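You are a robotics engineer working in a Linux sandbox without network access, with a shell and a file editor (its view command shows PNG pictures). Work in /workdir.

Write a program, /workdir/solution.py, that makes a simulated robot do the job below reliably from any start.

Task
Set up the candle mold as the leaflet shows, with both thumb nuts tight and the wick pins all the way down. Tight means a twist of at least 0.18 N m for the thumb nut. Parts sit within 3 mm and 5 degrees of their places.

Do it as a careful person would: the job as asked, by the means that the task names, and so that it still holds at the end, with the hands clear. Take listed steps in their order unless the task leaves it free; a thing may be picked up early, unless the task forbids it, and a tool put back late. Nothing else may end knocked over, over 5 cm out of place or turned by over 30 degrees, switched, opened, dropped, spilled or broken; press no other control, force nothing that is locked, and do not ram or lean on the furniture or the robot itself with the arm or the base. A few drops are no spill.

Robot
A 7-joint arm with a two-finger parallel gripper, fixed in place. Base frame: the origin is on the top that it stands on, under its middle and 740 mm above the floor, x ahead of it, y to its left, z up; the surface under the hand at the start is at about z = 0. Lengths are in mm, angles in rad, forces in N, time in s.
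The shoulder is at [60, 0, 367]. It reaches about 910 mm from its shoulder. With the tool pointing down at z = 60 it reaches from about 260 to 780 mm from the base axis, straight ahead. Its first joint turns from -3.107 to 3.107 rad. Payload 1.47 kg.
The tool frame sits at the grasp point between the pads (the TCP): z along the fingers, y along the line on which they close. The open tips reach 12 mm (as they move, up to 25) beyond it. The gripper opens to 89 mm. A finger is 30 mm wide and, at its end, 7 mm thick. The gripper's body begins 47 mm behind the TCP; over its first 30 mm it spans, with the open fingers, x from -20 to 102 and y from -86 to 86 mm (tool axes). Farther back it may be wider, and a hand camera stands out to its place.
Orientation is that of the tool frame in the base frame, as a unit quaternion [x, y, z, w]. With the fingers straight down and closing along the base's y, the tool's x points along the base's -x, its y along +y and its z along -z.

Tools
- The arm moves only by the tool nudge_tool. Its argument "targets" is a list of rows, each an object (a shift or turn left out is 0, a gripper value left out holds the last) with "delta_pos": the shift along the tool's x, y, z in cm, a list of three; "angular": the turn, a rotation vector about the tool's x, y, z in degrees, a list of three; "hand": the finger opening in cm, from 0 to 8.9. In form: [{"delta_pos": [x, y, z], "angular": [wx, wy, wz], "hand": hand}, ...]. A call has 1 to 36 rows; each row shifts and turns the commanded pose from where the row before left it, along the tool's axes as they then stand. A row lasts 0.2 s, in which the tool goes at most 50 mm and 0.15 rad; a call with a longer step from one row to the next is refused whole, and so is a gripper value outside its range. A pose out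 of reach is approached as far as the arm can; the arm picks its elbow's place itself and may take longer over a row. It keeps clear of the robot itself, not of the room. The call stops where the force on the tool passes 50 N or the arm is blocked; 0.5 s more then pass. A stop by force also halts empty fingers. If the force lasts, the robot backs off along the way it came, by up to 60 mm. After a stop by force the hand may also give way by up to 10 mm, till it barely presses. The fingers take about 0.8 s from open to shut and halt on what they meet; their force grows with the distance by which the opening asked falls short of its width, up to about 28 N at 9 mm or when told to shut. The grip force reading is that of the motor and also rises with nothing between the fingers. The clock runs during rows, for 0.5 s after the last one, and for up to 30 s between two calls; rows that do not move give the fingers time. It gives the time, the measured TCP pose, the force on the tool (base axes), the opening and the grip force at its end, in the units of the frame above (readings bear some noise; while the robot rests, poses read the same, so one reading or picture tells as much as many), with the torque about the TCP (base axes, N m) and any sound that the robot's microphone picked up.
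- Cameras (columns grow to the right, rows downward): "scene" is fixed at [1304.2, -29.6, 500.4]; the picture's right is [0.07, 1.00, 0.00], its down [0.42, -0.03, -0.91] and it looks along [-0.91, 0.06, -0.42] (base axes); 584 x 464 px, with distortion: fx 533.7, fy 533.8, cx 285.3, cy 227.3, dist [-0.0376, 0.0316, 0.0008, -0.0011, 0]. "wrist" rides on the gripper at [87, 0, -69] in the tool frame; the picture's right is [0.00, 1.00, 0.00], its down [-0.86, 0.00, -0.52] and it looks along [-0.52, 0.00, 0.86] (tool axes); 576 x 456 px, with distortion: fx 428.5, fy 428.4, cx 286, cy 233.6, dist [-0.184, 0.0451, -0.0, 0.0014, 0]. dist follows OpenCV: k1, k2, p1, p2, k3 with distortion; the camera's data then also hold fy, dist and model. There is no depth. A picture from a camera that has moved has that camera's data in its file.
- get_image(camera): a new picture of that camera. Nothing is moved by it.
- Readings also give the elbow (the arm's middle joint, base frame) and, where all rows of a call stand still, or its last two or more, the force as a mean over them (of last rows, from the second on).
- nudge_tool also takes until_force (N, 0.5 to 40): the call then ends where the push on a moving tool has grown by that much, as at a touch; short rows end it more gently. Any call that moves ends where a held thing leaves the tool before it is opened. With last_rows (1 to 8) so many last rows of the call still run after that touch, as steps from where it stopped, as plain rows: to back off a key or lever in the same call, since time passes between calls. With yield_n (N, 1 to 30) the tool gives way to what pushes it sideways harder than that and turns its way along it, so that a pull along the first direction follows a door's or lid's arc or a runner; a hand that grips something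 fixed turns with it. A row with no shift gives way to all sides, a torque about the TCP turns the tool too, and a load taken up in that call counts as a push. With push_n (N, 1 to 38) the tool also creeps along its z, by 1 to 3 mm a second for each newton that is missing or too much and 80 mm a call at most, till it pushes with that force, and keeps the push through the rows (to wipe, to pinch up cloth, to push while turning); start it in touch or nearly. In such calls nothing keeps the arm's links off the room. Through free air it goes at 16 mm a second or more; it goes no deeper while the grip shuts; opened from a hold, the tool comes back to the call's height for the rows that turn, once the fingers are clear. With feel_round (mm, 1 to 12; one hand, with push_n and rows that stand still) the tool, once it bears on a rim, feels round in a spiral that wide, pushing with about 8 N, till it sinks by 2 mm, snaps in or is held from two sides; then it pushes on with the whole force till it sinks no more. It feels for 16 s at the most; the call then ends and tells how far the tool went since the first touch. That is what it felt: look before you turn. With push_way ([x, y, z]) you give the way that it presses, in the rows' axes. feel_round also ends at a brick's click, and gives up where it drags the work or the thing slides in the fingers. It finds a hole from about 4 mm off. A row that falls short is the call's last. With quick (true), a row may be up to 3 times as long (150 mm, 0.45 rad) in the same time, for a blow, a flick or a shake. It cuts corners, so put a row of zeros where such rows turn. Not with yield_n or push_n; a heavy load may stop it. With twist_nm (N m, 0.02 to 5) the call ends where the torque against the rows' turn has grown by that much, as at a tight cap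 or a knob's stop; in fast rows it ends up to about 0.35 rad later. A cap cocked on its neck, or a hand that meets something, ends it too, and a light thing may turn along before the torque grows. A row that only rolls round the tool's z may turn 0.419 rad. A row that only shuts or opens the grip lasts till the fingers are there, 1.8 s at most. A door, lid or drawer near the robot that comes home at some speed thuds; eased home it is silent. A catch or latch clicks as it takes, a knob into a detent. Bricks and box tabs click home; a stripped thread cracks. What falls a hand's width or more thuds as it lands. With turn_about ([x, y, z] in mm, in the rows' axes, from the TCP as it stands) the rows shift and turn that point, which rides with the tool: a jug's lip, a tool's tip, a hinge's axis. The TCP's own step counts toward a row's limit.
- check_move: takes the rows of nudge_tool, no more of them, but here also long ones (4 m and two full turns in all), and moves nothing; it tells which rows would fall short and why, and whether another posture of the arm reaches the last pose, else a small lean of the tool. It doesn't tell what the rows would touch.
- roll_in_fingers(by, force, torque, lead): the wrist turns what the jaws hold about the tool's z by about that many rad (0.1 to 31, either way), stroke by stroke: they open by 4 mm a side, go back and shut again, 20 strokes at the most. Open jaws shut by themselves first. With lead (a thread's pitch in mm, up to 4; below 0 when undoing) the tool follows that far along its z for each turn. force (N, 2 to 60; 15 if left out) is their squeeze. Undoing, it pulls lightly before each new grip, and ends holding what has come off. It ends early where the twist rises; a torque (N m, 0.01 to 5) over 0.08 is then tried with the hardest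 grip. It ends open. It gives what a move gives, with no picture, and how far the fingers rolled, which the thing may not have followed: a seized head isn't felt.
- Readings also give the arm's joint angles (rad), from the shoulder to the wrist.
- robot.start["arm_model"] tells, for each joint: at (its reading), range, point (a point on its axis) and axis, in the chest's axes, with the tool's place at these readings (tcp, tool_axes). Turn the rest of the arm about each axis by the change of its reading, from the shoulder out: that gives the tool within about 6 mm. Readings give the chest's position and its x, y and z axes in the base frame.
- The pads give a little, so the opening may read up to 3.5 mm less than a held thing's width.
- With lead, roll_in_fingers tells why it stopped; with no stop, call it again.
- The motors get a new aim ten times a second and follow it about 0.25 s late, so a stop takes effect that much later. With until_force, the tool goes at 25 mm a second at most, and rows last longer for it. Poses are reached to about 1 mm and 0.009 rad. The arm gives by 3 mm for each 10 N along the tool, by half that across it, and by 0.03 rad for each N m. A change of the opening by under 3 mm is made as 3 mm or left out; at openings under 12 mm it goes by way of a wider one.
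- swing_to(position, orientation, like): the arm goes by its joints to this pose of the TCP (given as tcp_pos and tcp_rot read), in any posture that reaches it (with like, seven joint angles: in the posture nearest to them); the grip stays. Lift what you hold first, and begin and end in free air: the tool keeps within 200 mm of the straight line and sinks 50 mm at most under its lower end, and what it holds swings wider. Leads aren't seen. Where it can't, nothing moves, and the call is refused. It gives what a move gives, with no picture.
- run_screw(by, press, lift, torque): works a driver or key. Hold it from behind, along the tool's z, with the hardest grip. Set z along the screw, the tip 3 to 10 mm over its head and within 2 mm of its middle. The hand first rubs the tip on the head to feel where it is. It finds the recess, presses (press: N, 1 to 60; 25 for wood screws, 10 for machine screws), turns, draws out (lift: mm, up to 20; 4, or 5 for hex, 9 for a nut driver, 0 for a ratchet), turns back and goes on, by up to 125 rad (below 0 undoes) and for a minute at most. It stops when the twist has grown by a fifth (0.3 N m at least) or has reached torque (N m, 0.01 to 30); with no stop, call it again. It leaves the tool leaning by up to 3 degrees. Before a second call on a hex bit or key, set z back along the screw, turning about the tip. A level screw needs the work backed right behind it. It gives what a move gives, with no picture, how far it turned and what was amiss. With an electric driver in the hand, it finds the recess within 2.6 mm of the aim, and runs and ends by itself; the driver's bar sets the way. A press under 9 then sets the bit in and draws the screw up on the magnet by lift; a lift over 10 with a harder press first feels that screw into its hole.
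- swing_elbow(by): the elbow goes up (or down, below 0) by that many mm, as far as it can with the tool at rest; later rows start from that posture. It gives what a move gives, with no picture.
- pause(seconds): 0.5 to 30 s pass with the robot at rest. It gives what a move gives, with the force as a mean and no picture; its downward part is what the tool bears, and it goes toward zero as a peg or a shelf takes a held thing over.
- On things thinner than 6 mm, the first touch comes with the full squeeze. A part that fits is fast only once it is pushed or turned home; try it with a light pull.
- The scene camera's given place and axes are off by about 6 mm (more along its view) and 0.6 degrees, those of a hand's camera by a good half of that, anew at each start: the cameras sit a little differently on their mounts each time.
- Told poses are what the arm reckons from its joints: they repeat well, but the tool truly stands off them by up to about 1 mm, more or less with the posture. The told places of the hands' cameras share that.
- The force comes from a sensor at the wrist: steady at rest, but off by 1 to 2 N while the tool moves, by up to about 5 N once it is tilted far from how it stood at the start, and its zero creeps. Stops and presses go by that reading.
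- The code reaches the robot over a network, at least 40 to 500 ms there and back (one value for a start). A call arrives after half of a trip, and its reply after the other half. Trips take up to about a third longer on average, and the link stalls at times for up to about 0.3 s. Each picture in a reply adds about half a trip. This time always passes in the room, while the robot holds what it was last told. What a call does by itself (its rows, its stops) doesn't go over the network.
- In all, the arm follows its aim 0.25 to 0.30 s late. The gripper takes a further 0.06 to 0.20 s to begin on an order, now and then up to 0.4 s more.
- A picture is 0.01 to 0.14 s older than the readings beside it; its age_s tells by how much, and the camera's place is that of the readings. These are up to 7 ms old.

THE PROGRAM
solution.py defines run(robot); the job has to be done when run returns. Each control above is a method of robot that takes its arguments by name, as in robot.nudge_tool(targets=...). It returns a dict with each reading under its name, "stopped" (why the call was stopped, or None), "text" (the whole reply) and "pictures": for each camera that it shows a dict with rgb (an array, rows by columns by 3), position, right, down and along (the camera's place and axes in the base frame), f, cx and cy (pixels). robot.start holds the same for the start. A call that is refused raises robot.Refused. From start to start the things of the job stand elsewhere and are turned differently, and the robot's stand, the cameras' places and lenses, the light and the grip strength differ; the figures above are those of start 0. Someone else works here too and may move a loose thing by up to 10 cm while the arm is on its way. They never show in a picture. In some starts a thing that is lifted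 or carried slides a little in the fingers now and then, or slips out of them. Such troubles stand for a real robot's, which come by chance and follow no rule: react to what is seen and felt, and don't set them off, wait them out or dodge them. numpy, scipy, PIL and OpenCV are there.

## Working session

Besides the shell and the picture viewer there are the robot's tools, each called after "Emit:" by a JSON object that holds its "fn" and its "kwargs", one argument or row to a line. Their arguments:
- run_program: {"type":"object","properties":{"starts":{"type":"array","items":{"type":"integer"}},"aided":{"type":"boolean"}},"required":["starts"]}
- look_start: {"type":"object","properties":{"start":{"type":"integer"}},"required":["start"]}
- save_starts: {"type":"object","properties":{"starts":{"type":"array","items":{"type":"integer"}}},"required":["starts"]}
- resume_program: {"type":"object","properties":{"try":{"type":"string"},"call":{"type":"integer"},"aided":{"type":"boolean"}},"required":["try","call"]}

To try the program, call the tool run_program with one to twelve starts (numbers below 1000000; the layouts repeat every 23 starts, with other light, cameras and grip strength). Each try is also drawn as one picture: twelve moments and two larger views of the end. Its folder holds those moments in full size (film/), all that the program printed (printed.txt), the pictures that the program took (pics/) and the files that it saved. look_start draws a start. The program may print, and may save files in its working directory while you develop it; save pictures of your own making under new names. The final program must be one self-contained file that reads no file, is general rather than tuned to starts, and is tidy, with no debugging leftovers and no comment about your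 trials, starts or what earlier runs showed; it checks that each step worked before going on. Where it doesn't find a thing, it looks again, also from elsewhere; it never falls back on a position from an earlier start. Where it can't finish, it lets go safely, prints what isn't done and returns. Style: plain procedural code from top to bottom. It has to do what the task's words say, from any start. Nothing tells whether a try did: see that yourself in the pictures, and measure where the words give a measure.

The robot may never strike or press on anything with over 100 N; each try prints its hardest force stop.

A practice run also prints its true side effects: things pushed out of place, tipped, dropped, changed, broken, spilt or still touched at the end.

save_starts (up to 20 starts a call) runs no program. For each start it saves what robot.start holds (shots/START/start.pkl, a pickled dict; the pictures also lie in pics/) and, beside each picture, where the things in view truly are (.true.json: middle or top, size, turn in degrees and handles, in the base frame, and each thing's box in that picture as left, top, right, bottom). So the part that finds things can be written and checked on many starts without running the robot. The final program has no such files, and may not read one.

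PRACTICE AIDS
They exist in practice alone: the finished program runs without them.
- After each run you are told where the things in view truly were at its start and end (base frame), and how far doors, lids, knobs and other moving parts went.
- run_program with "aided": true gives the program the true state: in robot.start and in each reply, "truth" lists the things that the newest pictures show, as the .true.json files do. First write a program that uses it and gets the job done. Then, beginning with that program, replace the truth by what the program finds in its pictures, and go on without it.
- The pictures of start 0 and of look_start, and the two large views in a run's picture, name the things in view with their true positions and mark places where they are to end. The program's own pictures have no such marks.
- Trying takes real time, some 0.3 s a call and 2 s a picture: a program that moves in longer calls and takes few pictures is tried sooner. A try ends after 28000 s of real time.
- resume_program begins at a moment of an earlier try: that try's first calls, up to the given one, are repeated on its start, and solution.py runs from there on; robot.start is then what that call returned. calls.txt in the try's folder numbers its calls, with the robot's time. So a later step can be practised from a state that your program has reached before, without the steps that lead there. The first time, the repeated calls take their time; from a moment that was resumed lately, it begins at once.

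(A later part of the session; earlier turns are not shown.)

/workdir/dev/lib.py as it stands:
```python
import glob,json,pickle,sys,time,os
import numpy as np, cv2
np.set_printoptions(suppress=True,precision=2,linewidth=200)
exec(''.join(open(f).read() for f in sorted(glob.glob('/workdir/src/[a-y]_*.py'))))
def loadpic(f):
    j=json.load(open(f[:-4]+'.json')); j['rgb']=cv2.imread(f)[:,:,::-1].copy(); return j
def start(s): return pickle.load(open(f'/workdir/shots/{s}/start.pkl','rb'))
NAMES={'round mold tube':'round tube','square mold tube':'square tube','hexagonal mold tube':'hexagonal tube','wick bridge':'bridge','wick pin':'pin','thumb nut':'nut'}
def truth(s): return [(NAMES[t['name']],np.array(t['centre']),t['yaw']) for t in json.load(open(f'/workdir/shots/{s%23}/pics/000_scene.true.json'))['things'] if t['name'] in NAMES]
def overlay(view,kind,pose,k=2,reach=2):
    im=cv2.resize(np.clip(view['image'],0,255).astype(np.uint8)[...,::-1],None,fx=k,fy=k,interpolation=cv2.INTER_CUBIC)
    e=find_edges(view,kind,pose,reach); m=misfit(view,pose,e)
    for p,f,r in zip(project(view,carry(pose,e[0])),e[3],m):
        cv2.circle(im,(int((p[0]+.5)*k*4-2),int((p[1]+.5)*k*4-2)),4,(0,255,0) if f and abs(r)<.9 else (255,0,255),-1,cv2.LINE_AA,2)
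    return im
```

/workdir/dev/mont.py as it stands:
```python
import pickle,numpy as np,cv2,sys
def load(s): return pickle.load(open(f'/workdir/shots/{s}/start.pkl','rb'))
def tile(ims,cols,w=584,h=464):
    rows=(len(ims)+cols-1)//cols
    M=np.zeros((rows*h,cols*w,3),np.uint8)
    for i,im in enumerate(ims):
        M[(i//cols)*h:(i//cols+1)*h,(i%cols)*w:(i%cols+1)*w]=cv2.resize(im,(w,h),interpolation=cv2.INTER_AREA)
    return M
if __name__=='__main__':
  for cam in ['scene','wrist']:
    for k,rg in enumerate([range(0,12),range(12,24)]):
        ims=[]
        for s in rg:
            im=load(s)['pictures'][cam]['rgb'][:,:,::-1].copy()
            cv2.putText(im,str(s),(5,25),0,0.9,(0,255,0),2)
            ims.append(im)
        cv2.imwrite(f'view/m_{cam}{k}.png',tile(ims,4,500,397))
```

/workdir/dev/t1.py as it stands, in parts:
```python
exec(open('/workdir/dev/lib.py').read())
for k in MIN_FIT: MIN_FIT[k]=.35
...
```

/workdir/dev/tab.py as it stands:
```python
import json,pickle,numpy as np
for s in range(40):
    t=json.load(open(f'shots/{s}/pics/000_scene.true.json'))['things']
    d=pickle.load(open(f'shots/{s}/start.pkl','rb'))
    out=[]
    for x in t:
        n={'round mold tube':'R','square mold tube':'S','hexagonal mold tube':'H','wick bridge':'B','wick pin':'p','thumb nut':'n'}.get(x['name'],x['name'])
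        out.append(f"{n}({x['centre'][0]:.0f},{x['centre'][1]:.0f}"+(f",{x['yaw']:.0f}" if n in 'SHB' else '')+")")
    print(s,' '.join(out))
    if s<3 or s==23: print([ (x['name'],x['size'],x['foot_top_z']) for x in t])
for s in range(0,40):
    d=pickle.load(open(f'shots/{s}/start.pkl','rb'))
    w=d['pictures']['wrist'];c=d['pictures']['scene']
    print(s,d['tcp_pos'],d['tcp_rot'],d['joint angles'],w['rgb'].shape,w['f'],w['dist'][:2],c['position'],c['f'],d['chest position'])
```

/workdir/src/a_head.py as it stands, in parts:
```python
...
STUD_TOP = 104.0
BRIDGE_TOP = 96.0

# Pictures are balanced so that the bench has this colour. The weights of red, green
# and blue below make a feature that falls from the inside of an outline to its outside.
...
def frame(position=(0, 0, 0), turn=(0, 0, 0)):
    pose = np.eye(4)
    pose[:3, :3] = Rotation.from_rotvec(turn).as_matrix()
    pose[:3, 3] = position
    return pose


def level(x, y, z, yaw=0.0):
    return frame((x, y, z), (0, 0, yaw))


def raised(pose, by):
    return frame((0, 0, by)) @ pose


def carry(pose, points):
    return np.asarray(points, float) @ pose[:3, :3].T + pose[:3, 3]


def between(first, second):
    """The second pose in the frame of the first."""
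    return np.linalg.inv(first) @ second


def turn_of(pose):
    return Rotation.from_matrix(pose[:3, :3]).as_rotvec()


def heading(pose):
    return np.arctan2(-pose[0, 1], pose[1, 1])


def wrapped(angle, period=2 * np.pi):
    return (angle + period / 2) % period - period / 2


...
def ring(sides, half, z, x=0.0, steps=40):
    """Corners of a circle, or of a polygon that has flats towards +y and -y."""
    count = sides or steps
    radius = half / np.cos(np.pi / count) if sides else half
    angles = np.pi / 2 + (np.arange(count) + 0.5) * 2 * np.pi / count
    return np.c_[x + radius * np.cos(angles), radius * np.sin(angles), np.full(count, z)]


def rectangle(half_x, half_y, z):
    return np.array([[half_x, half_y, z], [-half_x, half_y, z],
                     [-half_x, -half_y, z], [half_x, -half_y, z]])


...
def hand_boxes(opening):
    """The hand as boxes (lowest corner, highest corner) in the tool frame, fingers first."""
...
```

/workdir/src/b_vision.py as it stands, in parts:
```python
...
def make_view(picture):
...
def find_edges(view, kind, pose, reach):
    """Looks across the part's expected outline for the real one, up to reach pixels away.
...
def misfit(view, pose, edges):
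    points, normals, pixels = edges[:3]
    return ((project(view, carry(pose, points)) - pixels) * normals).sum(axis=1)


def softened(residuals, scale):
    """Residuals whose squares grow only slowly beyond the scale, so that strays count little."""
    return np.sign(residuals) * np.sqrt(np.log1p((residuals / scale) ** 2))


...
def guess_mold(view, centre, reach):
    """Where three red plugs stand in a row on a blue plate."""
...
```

View /workdir/view/m_scene0.png

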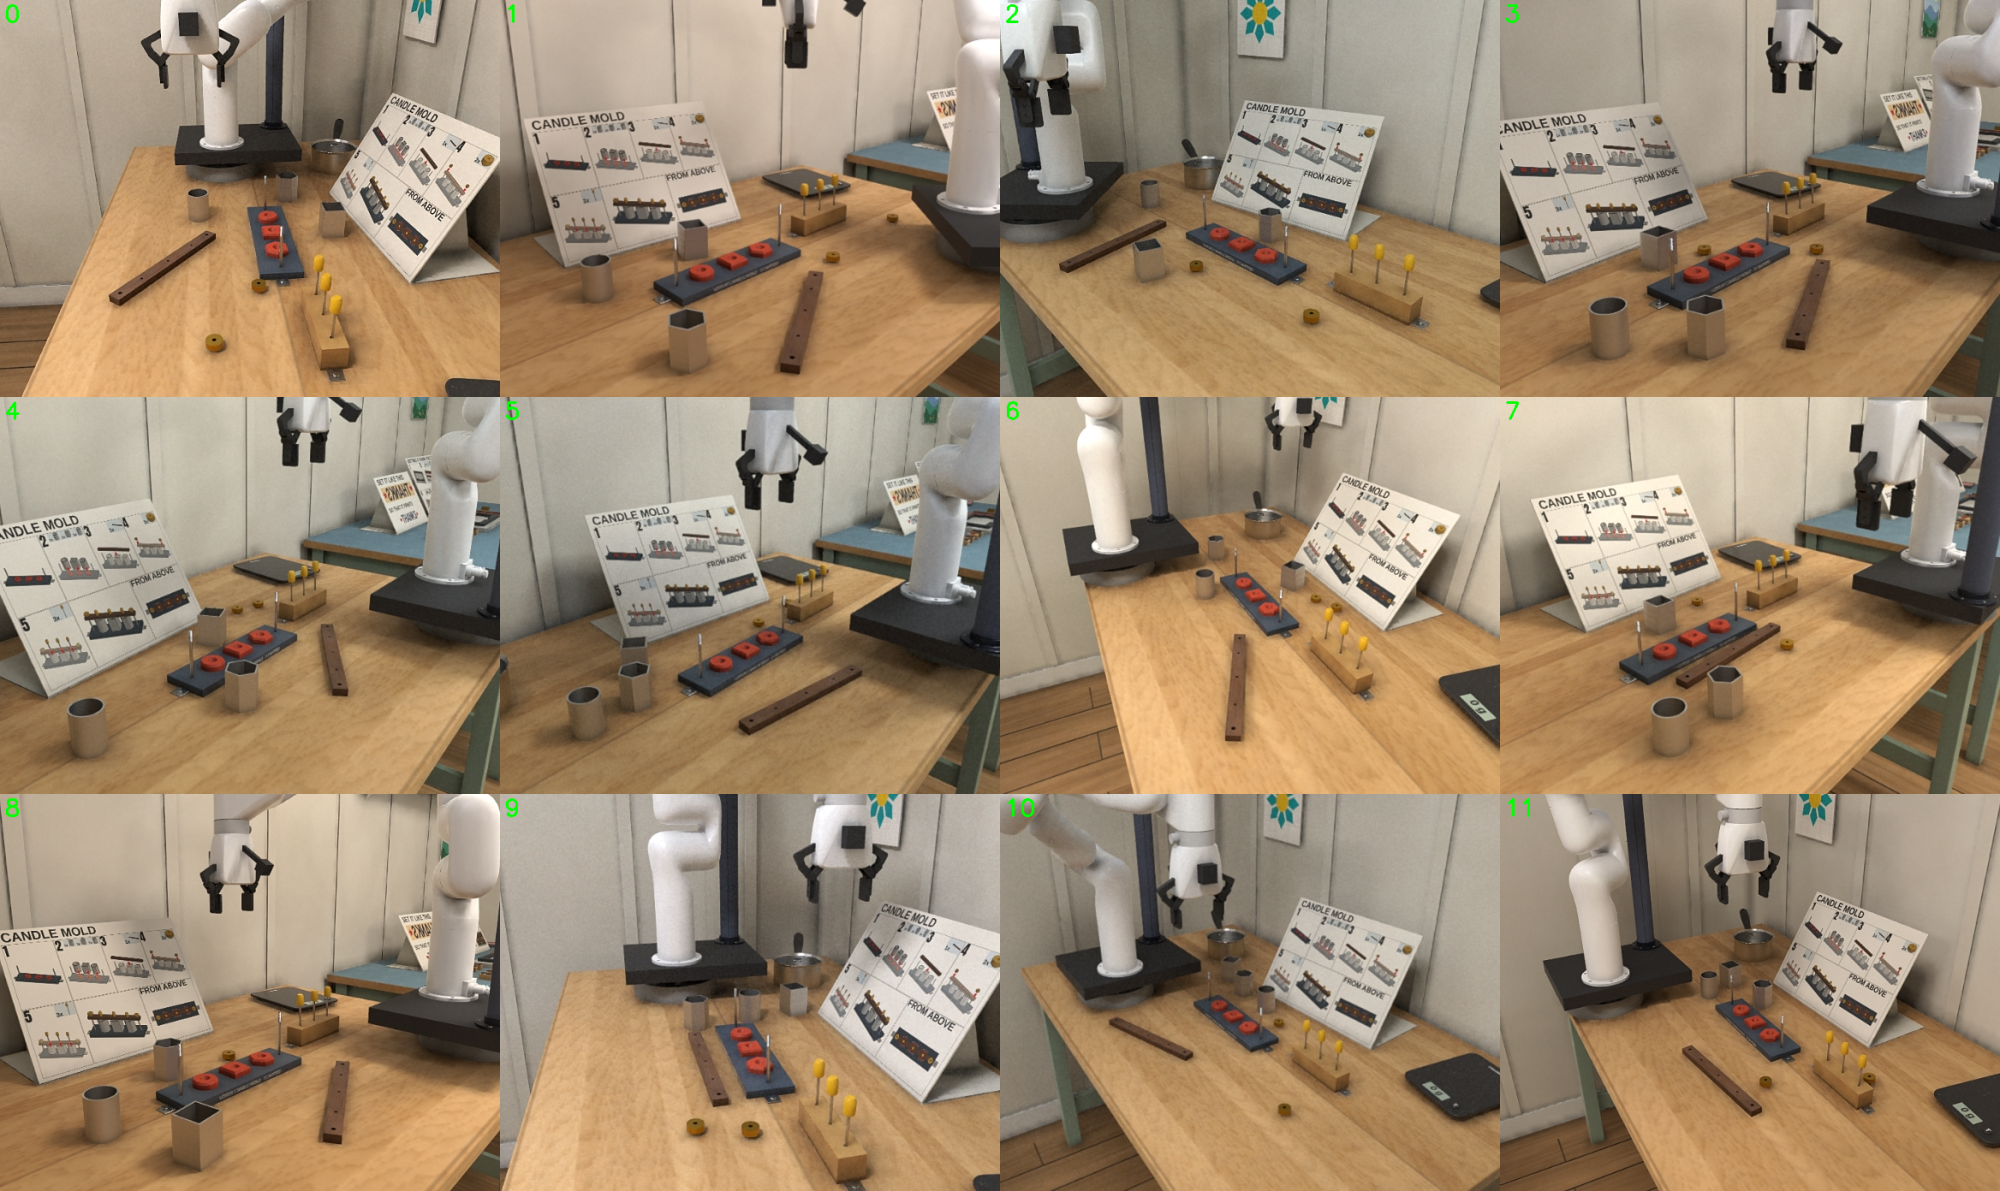

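View /workdir/view/m_scene1.png

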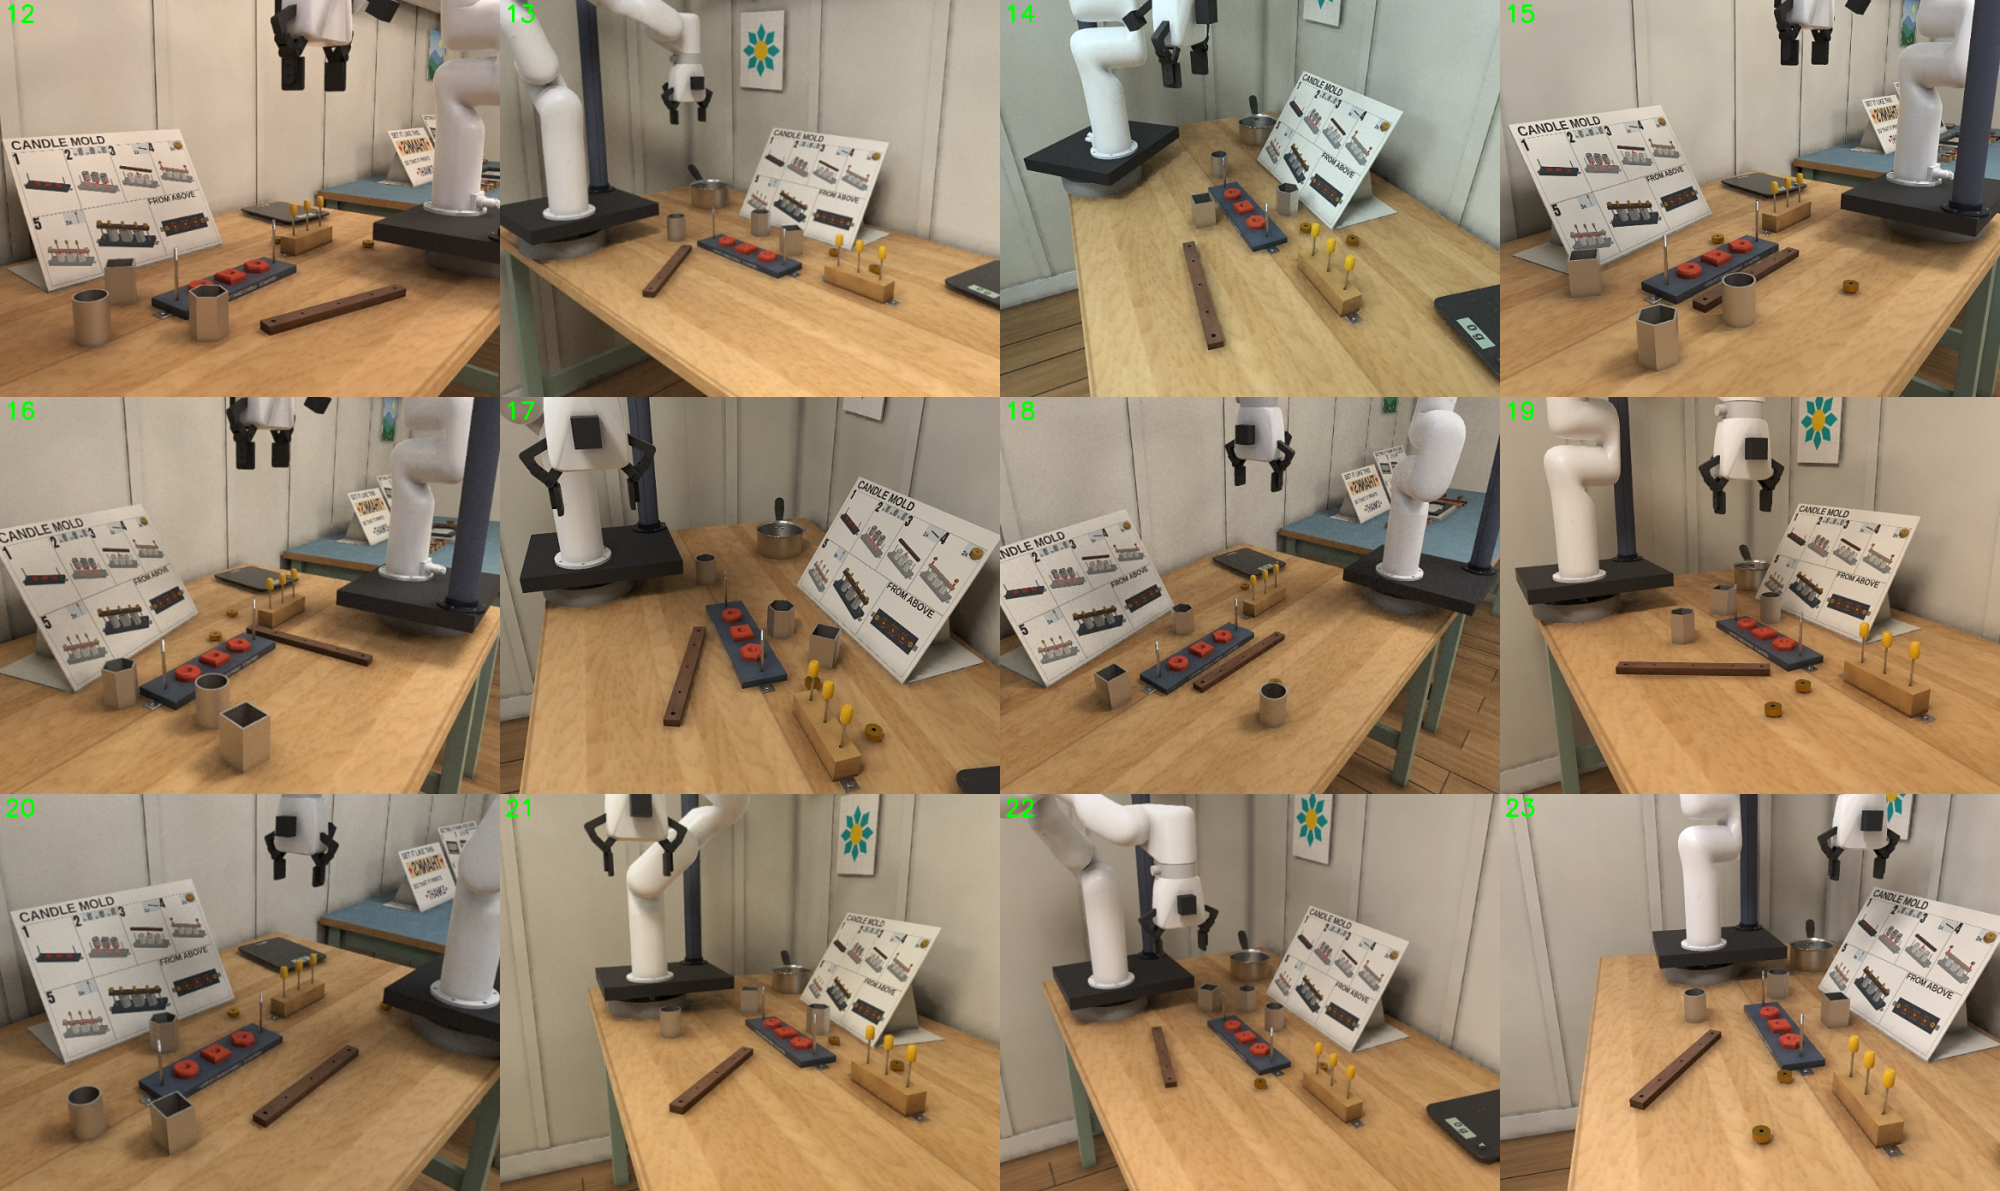

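```bash
cd /workdir; python3 dev/tab.py | head -30 | cut -c1-220
```

```text
0 R(322,-67) S(425,230,89) H(233,160,136) B(531,-125,142) p(697,134) p(749,133) p(802,134) n(764,-38) n(623,46)
[('round mold tube', [50.0, 50.0, 66.0], [0.0, 66.0]), ('square mold tube', [47.0, 47.0, 66.0], [0.0, 66.0]), ('hexagonal mold tube', [57.0, 49.0, 66.0], [0.0, 66.0]), ('wick bridge', [280.0, 26.0, 14.0], [0.0, 14.0]), (
1 R(745,211) S(608,38,-64) H(568,384,41) B(402,268,78) p(380,-93) p(343,-129) p(305,-167) n(166,-166) n(333,58)
[('round mold tube', [50.0, 50.0, 66.0], [0.0, 66.0]), ('square mold tube', [47.0, 47.0, 66.0], [0.0, 66.0]), ('hexagonal mold tube', [57.0, 49.0, 66.0], [0.0, 66.0]), ('wick bridge', [280.0, 26.0, 14.0], [0.0, 14.0]), (
2 R(229,137) S(314,-244,119) H(551,-68,36) B(213,-117,-123) p(694,-292) p(730,-329) p(768,-366) n(402,-221) n(613,-386)
[('round mold tube', [50.0, 50.0, 66.0], [0.0, 66.0]), ('square mold tube', [47.0, 47.0, 66.0], [0.0, 66.0]), ('hexagonal mold tube', [57.0, 49.0, 66.0], [0.0, 66.0]), ('wick bridge', [280.0, 26.0, 14.0], [0.0, 14.0]), (
3 R(248,729) S(411,500,-88) H(151,646,135) B(114,442,114) p(334,203) p(333,151) p(334,98) n(215,267) n(382,410) kitchen scale tare button(471,-109) kitchen scale(565,-70)
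4 R(284,791) S(387,415,115) H(189,570,-61) B(154,334,-56) p(334,203) p(333,151) p(334,98) n(433,197) n(450,257)
5 R(330,685) S(417,526,-39) H(334,588,-166) B(121,389,-100) p(334,103) p(333,51) p(334,-2) n(400,60) n(377,204) leaflet(575,258)
6 R(259,189) S(313,426,-157) H(47,303,169) B(601,128,153) p(597,334) p(649,333) p(702,334) n(410,439) n(468,463) leaflet(385,608) milk pan(-150,565)
7 R(101,767) S(408,538,88) H(104,654,156) B(214,518,-87) p(334,303) p(334,251) p(334,198) n(443,399) n(154,428)
8 R(248,764) S(106,708,-81) H(347,568,-167) B(65,435,-61) p(284,253) p(284,201) p(284,148) n(328,432) n(341,155) leaflet(573,546)
9 R(251,142) S(229,255,-76) H(267,17,91) B(465,4,1) p(697,134) p(749,133) p(802,134) n(693,33) n(667,-45) leaflet(465,411)
10 R(336,309) S(104,342,-59) H(214,316,70) B(303,-30,-161) p(597,234) p(649,233) p(702,234) n(717,82) n(426,287)
11 R(118,276) S(84,363,-82) H(243,378,-137) B(497,116,6) p(597,334) p(649,333) p(702,334) n(663,398) n(563,196) leaflet(351,577)
12 R(304,722) S(395,610,140) H(192,603,-21) B(92,413,72) p(334,203) p(333,151) p(334,98) n(407,167) n(227,60)
13 R(171,247) S(456,395,61) H(301,442,-61) B(340,104,126) p(647,334) p(699,333) p(752,334) n(673,440) n(545,458) milk pan(-100,565) leaflet(347,606)
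14 R(309,141) S(376,-101,-51) H(548,15,118) B(473,-314,127) p(658,-186) p(695,-223) p(733,-260) n(613,-55) n(721,-67)
15 R(95,616) S(356,704,51) H(114,760,-170) B(164,495,-89) p(284,253) p(284,201) p(284,148) n(328,398) n(4,428)
16 R(138,629) S(47,671,78) H(292,675,130) B(157,314,-179) p(284,253) p(283,201) p(284,148) n(329,395) n(388,262)
17 R(58,286) S(457,424,-42) H(340,381,-111) B(421,168,-21) p(597,334) p(649,333) p(702,334) n(663,411) n(524,371)
18 R(666,4) S(817,-272,88) H(542,-362,6) B(554,-157,177) p(353,-284) p(301,-283) p(248,-284) n(246,-399) n(587,-45)
19 R(329,388) S(210,322,35) H(347,149,40) B(508,100,-122) p(697,334) p(749,333) p(802,334) n(669,229) n(709,141) leaflet(354,558)
20 R(712,-298) S(637,-186,-7) H(478,-408,97) B(385,-122,2) p(203,-334) p(151,-333) p(98,-334) n(30,-175) n(290,-405) leaflet(430,-574)
21 R(257,8) S(145,261,-26) H(369,346,179) B(527,32,-47) p(647,284) p(699,283) p(752,284) n(454,339) n(621,376)
22 R(353,353) S(152,255,-55) H(211,347,-87) B(358,39,168) p(647,284) p(699,283) p(752,284) n(591,340) n(584,181)
23 R(322,-67) S(425,230,89) H(233,160,136) B(531,-124,142) p(697,134) p(749,133) p(802,134) n(764,-38) n(623,46) leaflet(414,398)
[('round mold tube', [50.0, 50.0, 66.0], [0.0, 66.0]), ('square mold tube', [47.0, 47.0, 66.0], [0.0, 66.0]), ('hexagonal mold tube', [57.0, 49.0, 66.0], [0.0, 66.0]), ('wick bridge', [280.0, 26.0, 14.0], [0.0, 14.0]), (
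24 R(745,211) S(608,38,-64) H(568,384,41) B(402,268,78) p(380,-93) p(343,-129) p(305,-167) n(166,-166) n(333,58) leaflet(743,-95)
25 R(229,137) S(314,-244,119) H(551,-68,36) B(213,-117,-123) p(694,-292) p(730,-329) p(768,-366) n(402,-221) n(613,-386) leaflet(616,121)
```

```bash
cd /workdir; cat > dev/maps.py <<'EOF'
exec(open('/workdir/dev/lib.py').read())
sys.path.insert(0,'/workdir/dev')
from mont import tile
def true_mold(s):
    T=truth(s); pins=[c for k,c,y in T if k=='pin']
    d=pins[2]-pins[0]; yaw=np.round(np.arctan2(d[1],d[0])/(np.pi/4))*np.pi/4
    return level(*np.mean(pins,0)[:2],0,yaw)@level(-299.8,-41.8,0)
if __name__=='__main__':
  ims=[]
  for s in range(23):
    M=true_mold(s); Mi=np.linalg.inv(M); im=np.full((400,500,3),255,np.uint8)
    def P(pts): 
        q=carry(Mi,pts); return np.int32(np.c_[250+q[:,0]*.5,170-q[:,1]*.5]*16)
    def poly(pose,pts,c): cv2.polylines(im,[P(carry(pose,pts))],True,c,1,cv2.LINE_AA,4)
    poly(M,rectangle(144,42,0),(200,0,0)); poly(M@level(300,42,0),rectangle(75,21,0),(0,150,200))
    for k,c,y in truth(s):
        p=level(*c,np.radians(y))
        poly(p,rectangle(140,13,0) if k=='bridge' else ring(SIDES[k],HALF[k],0),(0,0,200) if k=='nut' else (0,0,0))
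    poly(level(60,0,0),ring(0,722,0,steps=200),(0,180,0)); poly(level(0,0,0),ring(0,260,0,steps=200),(0,180,0)); poly(level(0,0,0),rectangle(130,130,0),(100,100,100)); poly(level(60,0,0),ring(0,5,0),(100,100,100))
    for t in json.load(open(f'/workdir/shots/{s}/pics/000_scene.true.json'))['things']:
        if t['name']=='leaflet': poly(level(*t['centre'],np.radians(t['yaw'])),rectangle(t['size'][0]/2,t['size'][1]/2,0),(200,0,200))
    cv2.putText(im,f'{s} {M[:2,3].round()} {np.degrees(heading(M)):.0f}',(5,20),0,.6,(0,0,0),1); cv2.rectangle(im,(0,0),(499,399),(0,0,0))
    ims.append(im)
  cv2.imwrite('/workdir/view/maps0.png',tile(ims[:12],4,500,400)); cv2.imwrite('/workdir/view/maps1.png',tile(ims[12:],4,500,400))
EOF
python3 dev/maps.py
```

```text
(no output)
```

View /workdir/view/maps0.png

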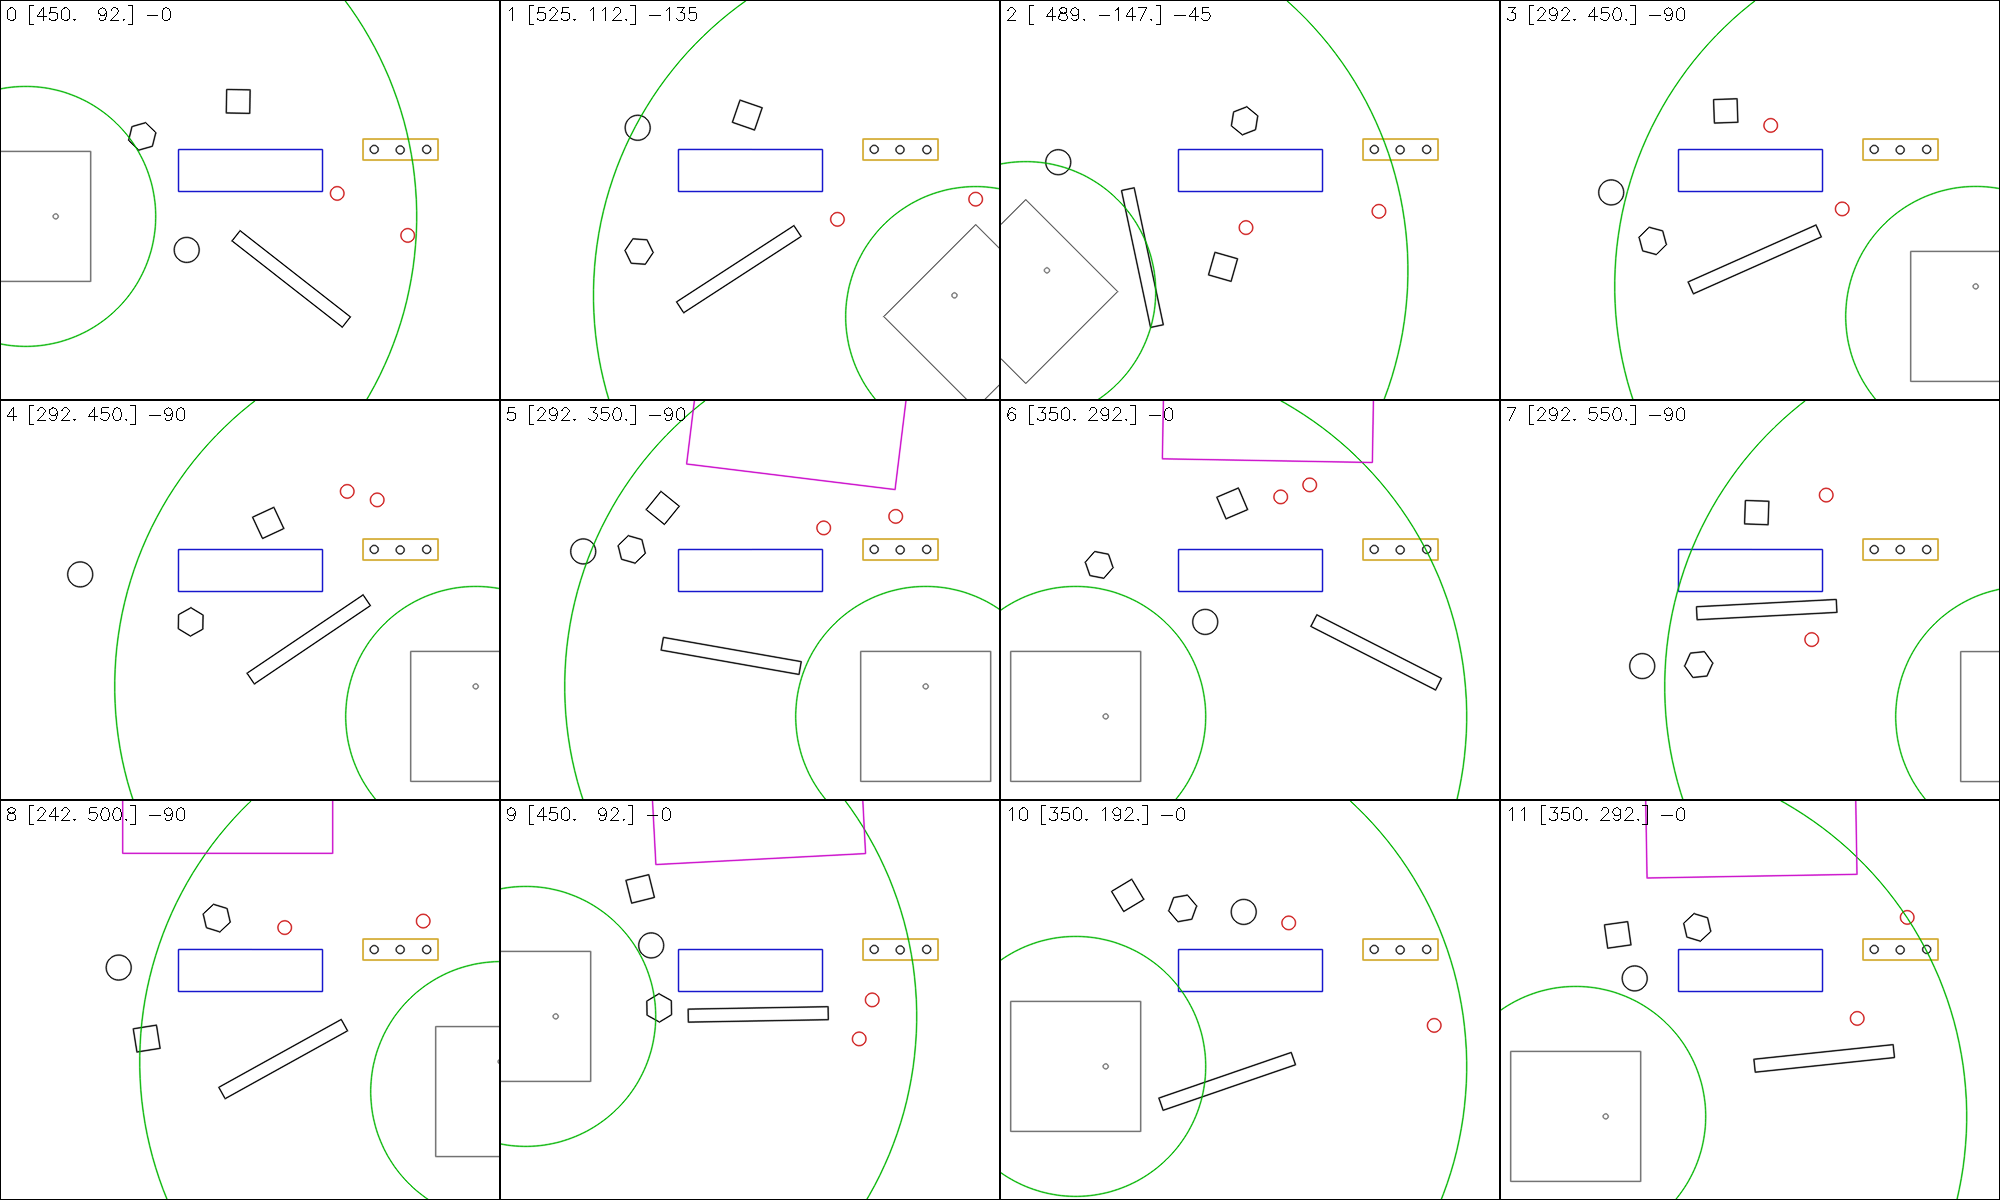

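View /workdir/view/maps1.png

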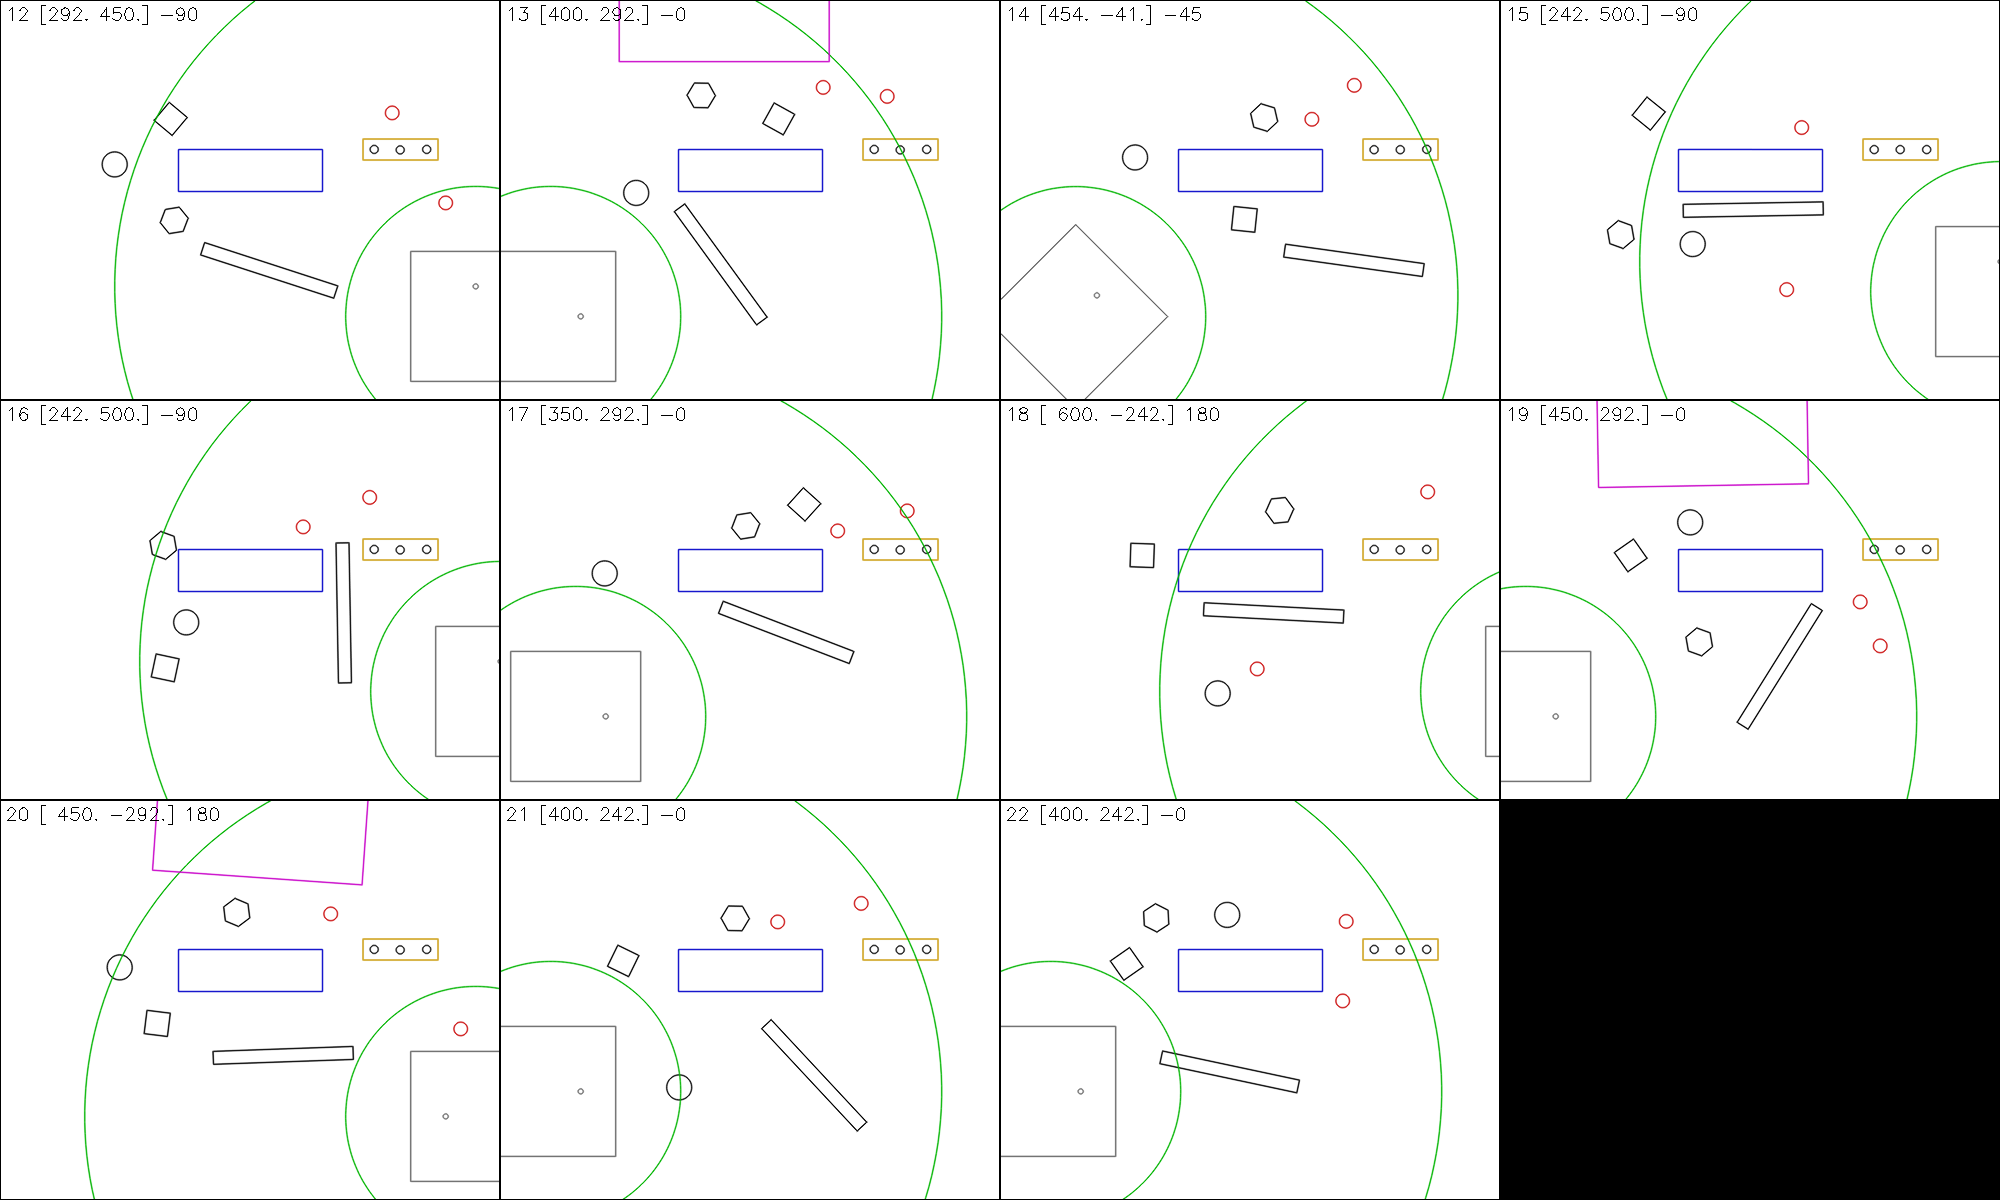

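```bash
cd /workdir; cat > src/c_motion.py <<'EOF'


# ---------------------------------------------------------------- moving

def hand_pose(position, facing, tilt=0.0):
    """The tool pointing down with its camera on the side it faces; tilt swings the fingers that way."""
    return level(*position, facing) @ frame(turn=(np.pi, 0, 0)) @ frame(turn=(0, tilt, 0))


def bearing(position):
    return np.arctan2(position[1] - SHOULDER[1], position[0] - SHOULDER[0])


def polar(pose):
    """A tool pose as bearing and distance from the shoulder, height, wrist roll and two leans."""
    facing, pitch, lean = Rotation.from_matrix(pose[:3, :3] * [1, -1, -1]).as_euler("ZYX")
    position = pose[:3, 3]
    return np.array([bearing(position), np.linalg.norm((position - SHOULDER)[:2]), position[2],
                     wrapped(bearing(position) - facing), pitch, lean])


def from_polar(values):
    angle, radius, z, roll, pitch, lean = values
    pose = frame((SHOULDER[0] + radius * np.cos(angle), SHOULDER[1] + radius * np.sin(angle), z))
    pose[:3, :3] = Rotation.from_euler("ZYX", (angle - roll, pitch, lean)).as_matrix() * [1, -1, -1]
    return pose


def stretch(pose):
    """How far the wrist is from the shoulder when the tool stands at this pose."""
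    arm = carry(pose, (0, 0, -WRIST_BEHIND)) - SHOULDER
    along = arm @ pose[:3, 2]
    return np.hypot(along, np.sqrt(arm @ arm - along ** 2) - WRIST_ASIDE)


def route(start, goal, height):
    """Poses that lead up to the height, round the shoulder at an easy distance and down to the goal."""
    first, last = polar(start), polar(goal)
    first[2], last[2] = max(first[2], height), max(last[2], height)
    ends = np.array([first, last])
    if abs(first - last)[[0, 3, 4]].max() > 0.2:
        ends[:, 1] = np.clip(ends[:, 1], *EASY_DISTANCES)
    count = 2 + int(abs(first - last)[[0, 3]].max() / 0.4)
    return [from_polar(values) for values in (first, *np.linspace(*ends, count), last)] + [goal]


def rows_along(start, poses, pace, turn_pace=0.13):
    rows = []
    for goal in poses:
        shift, turn = goal[:3, 3] - start[:3, 3], turn_of(between(start, goal))
        count = int(np.ceil(max(np.linalg.norm(shift) / pace, np.linalg.norm(turn) / turn_pace) - 1e-6))
        for index in range(count):
            axes = (start @ frame(turn=turn * index / count))[:3, :3]
            rows.append({"delta_pos": (shift @ axes / count / 10).tolist(),
                         "angular": np.degrees(turn / count).tolist()})
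        start = goal
    return rows


def note(job, reply):
    """Takes in a reply's readings."""
    job["tool"] = frame(reply["tcp_pos"], Rotation.from_quat(reply["tcp_rot"]).as_rotvec())
    job["opening"] = reply["grip_width"]
    job["reply"] = reply
    return reply


def move(job, poses, pace=35.0, rest=0):
    """Moves through free air by way of the poses, then rests for so many rows."""
    rows = rows_along(job["aim"], poses, pace) + [{}] * rest
    for first in range(0, len(rows), 36):
        reply = note(job, job["robot"].nudge_tool(targets=rows[first:first + 36]))
        if reply["stopped"]:
            job["aim"] = job["tool"]
            raise RuntimeError(f"a move was stopped: {reply['stopped']}")
    job["aim"] = poses[-1]
    if np.linalg.norm(job["tool"][:3, 3] - job["aim"][:3, 3]) > 12:
        job["aim"] = job["tool"]
        raise RuntimeError("the arm fell short of its aim")


def travel(job, goal, height=CLEAR_HEIGHT + 30):
    move(job, route(job["aim"], goal, height), rest=4)


def reachable(job, poses):
    reply = job["robot"].check_move(targets=rows_along(job["aim"], poses, 1000, 1.0) or [{}])
    return not reply.get("would fall short")


def feel_way(job, by, force, pace=4.0):
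    """Moves straight up by so much (down, below 0) and tells whether a touch ended the move."""
    goal = raised(job["aim"], by)
    rows = rows_along(job["aim"], [goal], max(pace, abs(by) / 35))
    reply = note(job, job["robot"].nudge_tool(targets=rows, until_force=force))
    job["aim"] = raised(goal, job["tool"][2, 3] - goal[2, 3]) if reply["stopped"] else goal
    return bool(reply["stopped"])


def settle(job, goal, points, tolerance):
    """Comes at the goal anew until the points, which ride with the tool, stand over their places."""
    for attempt in range(16):
        move(job, [raised(goal, 4) @ frame(turn=(0, 0, 0.03)), goal], rest=4)
        errors = (carry(job["tool"], points) - carry(goal, points))[:, :2]
        if np.linalg.norm(errors, axis=1).max() < tolerance * (1 + attempt / 12):
            return
        error = between(goal, job["tool"])
        job["aim"] = goal @ frame(error[:3, 3] / 4, turn_of(error) / 4)


def set_opening(job, opening):
    note(job, job["robot"].nudge_tool(targets=[{"hand": opening / 10}]))


def photograph(job):
    view = make_view(job["robot"].get_image(camera="wrist")["pictures"]["wrist"])
    view["pose"] = view["told"] @ job["camera error"]
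    view["tool"] = job["tool"]
    view["fingers"] = hand_boxes(job["opening"])[:8]
    return view


def look_at(job, point, distance, roll=0.0, tilt=CAMERA_SLANT):
    """A picture taken from this distance, straight down unless the tool is tilted otherwise."""
    pose = hand_pose(point, bearing(point) - roll, tilt)
    pose = pose @ frame(-distance * np.array([-np.sin(CAMERA_SLANT), 0, np.cos(CAMERA_SLANT)]) - CAMERA_PLACE)
    values = polar(pose)
    values[1] = np.clip(values[1], 290, 740 if tilt > 0.4 else 680)
    travel(job, from_polar(values))
    return photograph(job)


def unwind(job):
    """Brings the arm, high over the bench, into its working posture: elbow up, camera outward."""
    move(job, [raised(job["aim"], max(0, 380 - job["aim"][2, 3]))], rest=1)
    angle = bearing(job["aim"][:3, 3])
    goal = from_polar((angle, 420, 380, 0, 0, 0))
    note(job, job["robot"].swing_to(position=goal[:3, 3].tolist(),
                                    orientation=Rotation.from_matrix(goal[:3, :3]).as_quat().tolist(),
                                    like=[float(angle), 0, 0, 2.2, 0, 0.9, 0]))
    job["aim"] = goal
EOF
cat > src/d_world.py <<'EOF'


# ---------------------------------------------------------------- what stands where

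def fit_mold(views, guess):
    """The mold's pose and the hand camera's mounting error that together explain all views.

    Also returns the share of the mold's outline that fits.
    """
    slack = np.array([50, 50, 0.5, 3, 3, 3, 0.006, 0.006, 0.006])
    scaled = np.zeros(9)

    def unpack(scaled):
        values = scaled * slack
        error = frame(values[3:6], values[6:])
        return guess @ level(*values[:2], 0, values[2]), error, [dict(view, pose=view["told"] @ error) for view in views]

    for reach in (12, 8, 4, 2, 2):
        mold, error, moved = unpack(scaled)
        edges = [find_edges(view, "mold", mold, reach) for view in moved]
        found = np.concatenate([edge[3] for edge in edges])
        if found.sum() < 60:
            return mold, error, 0.0

        def errors(scaled):
            mold, _, moved = unpack(scaled)
            return np.concatenate([misfit(view, mold, edge) for view, edge in zip(moved, edges)])

        scaled = least_squares(lambda trial: np.r_[softened(errors(trial)[found], reach / 3), 2 * trial],
                               scaled, method="lm", xtol=1e-5, ftol=1e-5).x
    return *unpack(scaled)[:2], np.mean(found & (abs(errors(scaled)) < 1.2))


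def find_mold(job):
    """Finds the mold, and learns from views all round it how the hand camera really sits."""
    hints = guess_mold(make_view(job["robot"].start["pictures"]["scene"]), (300, 150), 750)
    spots = [pose[:3, 3] for pose in hints]
    spots += [from_polar((angle, 500, 0, 0, 0, 0))[:3, 3] for angle in (0, 0.7, 1.4, -0.7, -1.4)]
    for spot in spots:
        views = [look_at(job, spot, 440)]
        for guess in guess_mold(views[0], spot, 350):
            views += [look_at(job, guess[:3, 3], 345, roll, 0.0) for roll in (-2.2, -0.7, 0.7, 2.2)]
            views.append(look_at(job, guess[:3, 3], 290))
            mold, error, fitting = max((fit_mold(views, pose) for pose in (guess, guess @ level(0, 0, 0, np.pi))),
                                       key=lambda result: result[2])
            trace("mold", mold[:2, 3], np.degrees(heading(mold)), error[:3, 3], turn_of(error) * 1000, fitting)
            if fitting > 0.6:
                job["mold"], job["camera error"] = mold, error
                return
    raise RuntimeError("the mold was not found")
EOF
cat > src/y_run.py <<'EOF'


def run(robot):
    job = {"robot": robot, "camera error": np.eye(4)}
    note(job, robot.start)
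    job["aim"] = job["tool"]
    unwind(job)
    find_mold(job)
    for x, y in ((-180, -140), (-180, 90), (180, 90), (180, -140)):
        look_at(job, carry(job["mold"], (x, y, 0)), 440)
        trace(job["reply"]["joint angles"])
    trace(reachable(job, [raised(job["aim"], 900)]), reachable(job, [raised(job["aim"], -50)]))
    print(robot.check_move(targets=rows_along(job["aim"], [raised(job["aim"], 900)], 1000, 1.0)))
    print(robot.check_move(targets=rows_along(job["aim"], [raised(job["aim"], -50)], 1000, 1.0)))
EOF
cat > src/z_dev.py <<'EOF'


import pickle, time
np.set_printoptions(suppress=True, precision=2, linewidth=200)
_log = []


def trace(*things):
    print(f"[{len(_log)}]", *[f"{t:.2f}" if isinstance(t, float) else t for t in things], flush=True)


class _Spy:
    def __init__(self, robot):
        self._robot, self.start, self.Refused = robot, robot.start, robot.Refused

    def __getattr__(self, name):
        def call(**arguments):
            reply = getattr(self._robot, name)(**arguments)
            slim = dict(reply)
            slim["pictures"] = {k: {a: b for a, b in v.items() if a != "rgb"} for k, v in reply.get("pictures", {}).items()}
            _log.append((name, arguments, slim))
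            return reply
        return call


_run = run


def run(robot):
    began = time.process_time()
    try:
        _run(_Spy(robot))
    finally:
        pickle.dump(_log, open("log.pkl", "wb"))
        print("cpu", round(time.process_time() - began), "calls", len(_log), "pictures", sum(c[0] == "get_image" for c in _log))
EOF
python3 - <<'EOF'
s=open('/workdir/src/a_head.py').read()
s=s.replace('''# Pictures are balanced''','''CLEAR_HEIGHT = 136.0

# The robot.
SHOULDER = np.array([60.0, 0.0, 367.0])
WRIST_BEHIND, WRIST_ASIDE, FULL_STRETCH = 246.7, 76.0, 648.8
EASY_DISTANCES = (330.0, 660.0)
CAMERA_PLACE = np.array([87.0, 0.0, -69.0])
CAMERA_SLANT = 0.543

# Pictures are balanced''').replace("BRIDGE_TOP = 96.0\n\nCLEAR","BRIDGE_TOP = 96.0\nCLEAR")
open('/workdir/src/a_head.py','w').write(s)
EOF
cat > build.sh <<'EOF'
#!/bin/bash
# dev build (default) or final build: ./build.sh final
cd /workdir
if [ "$1" = final ]; then cat src/[a-y]_*.py | grep -v '^ *trace(' > solution.py; else cat src/[a-z]_*.py > solution.py; fi
python3 -m py_compile solution.py && wc -l solution.py
EOF
chmod +x build.sh; ./build.sh; sed -i 's/^exec(.*/&\ntrace=print/' dev/lib.py
```

```text
683 solution.py
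```

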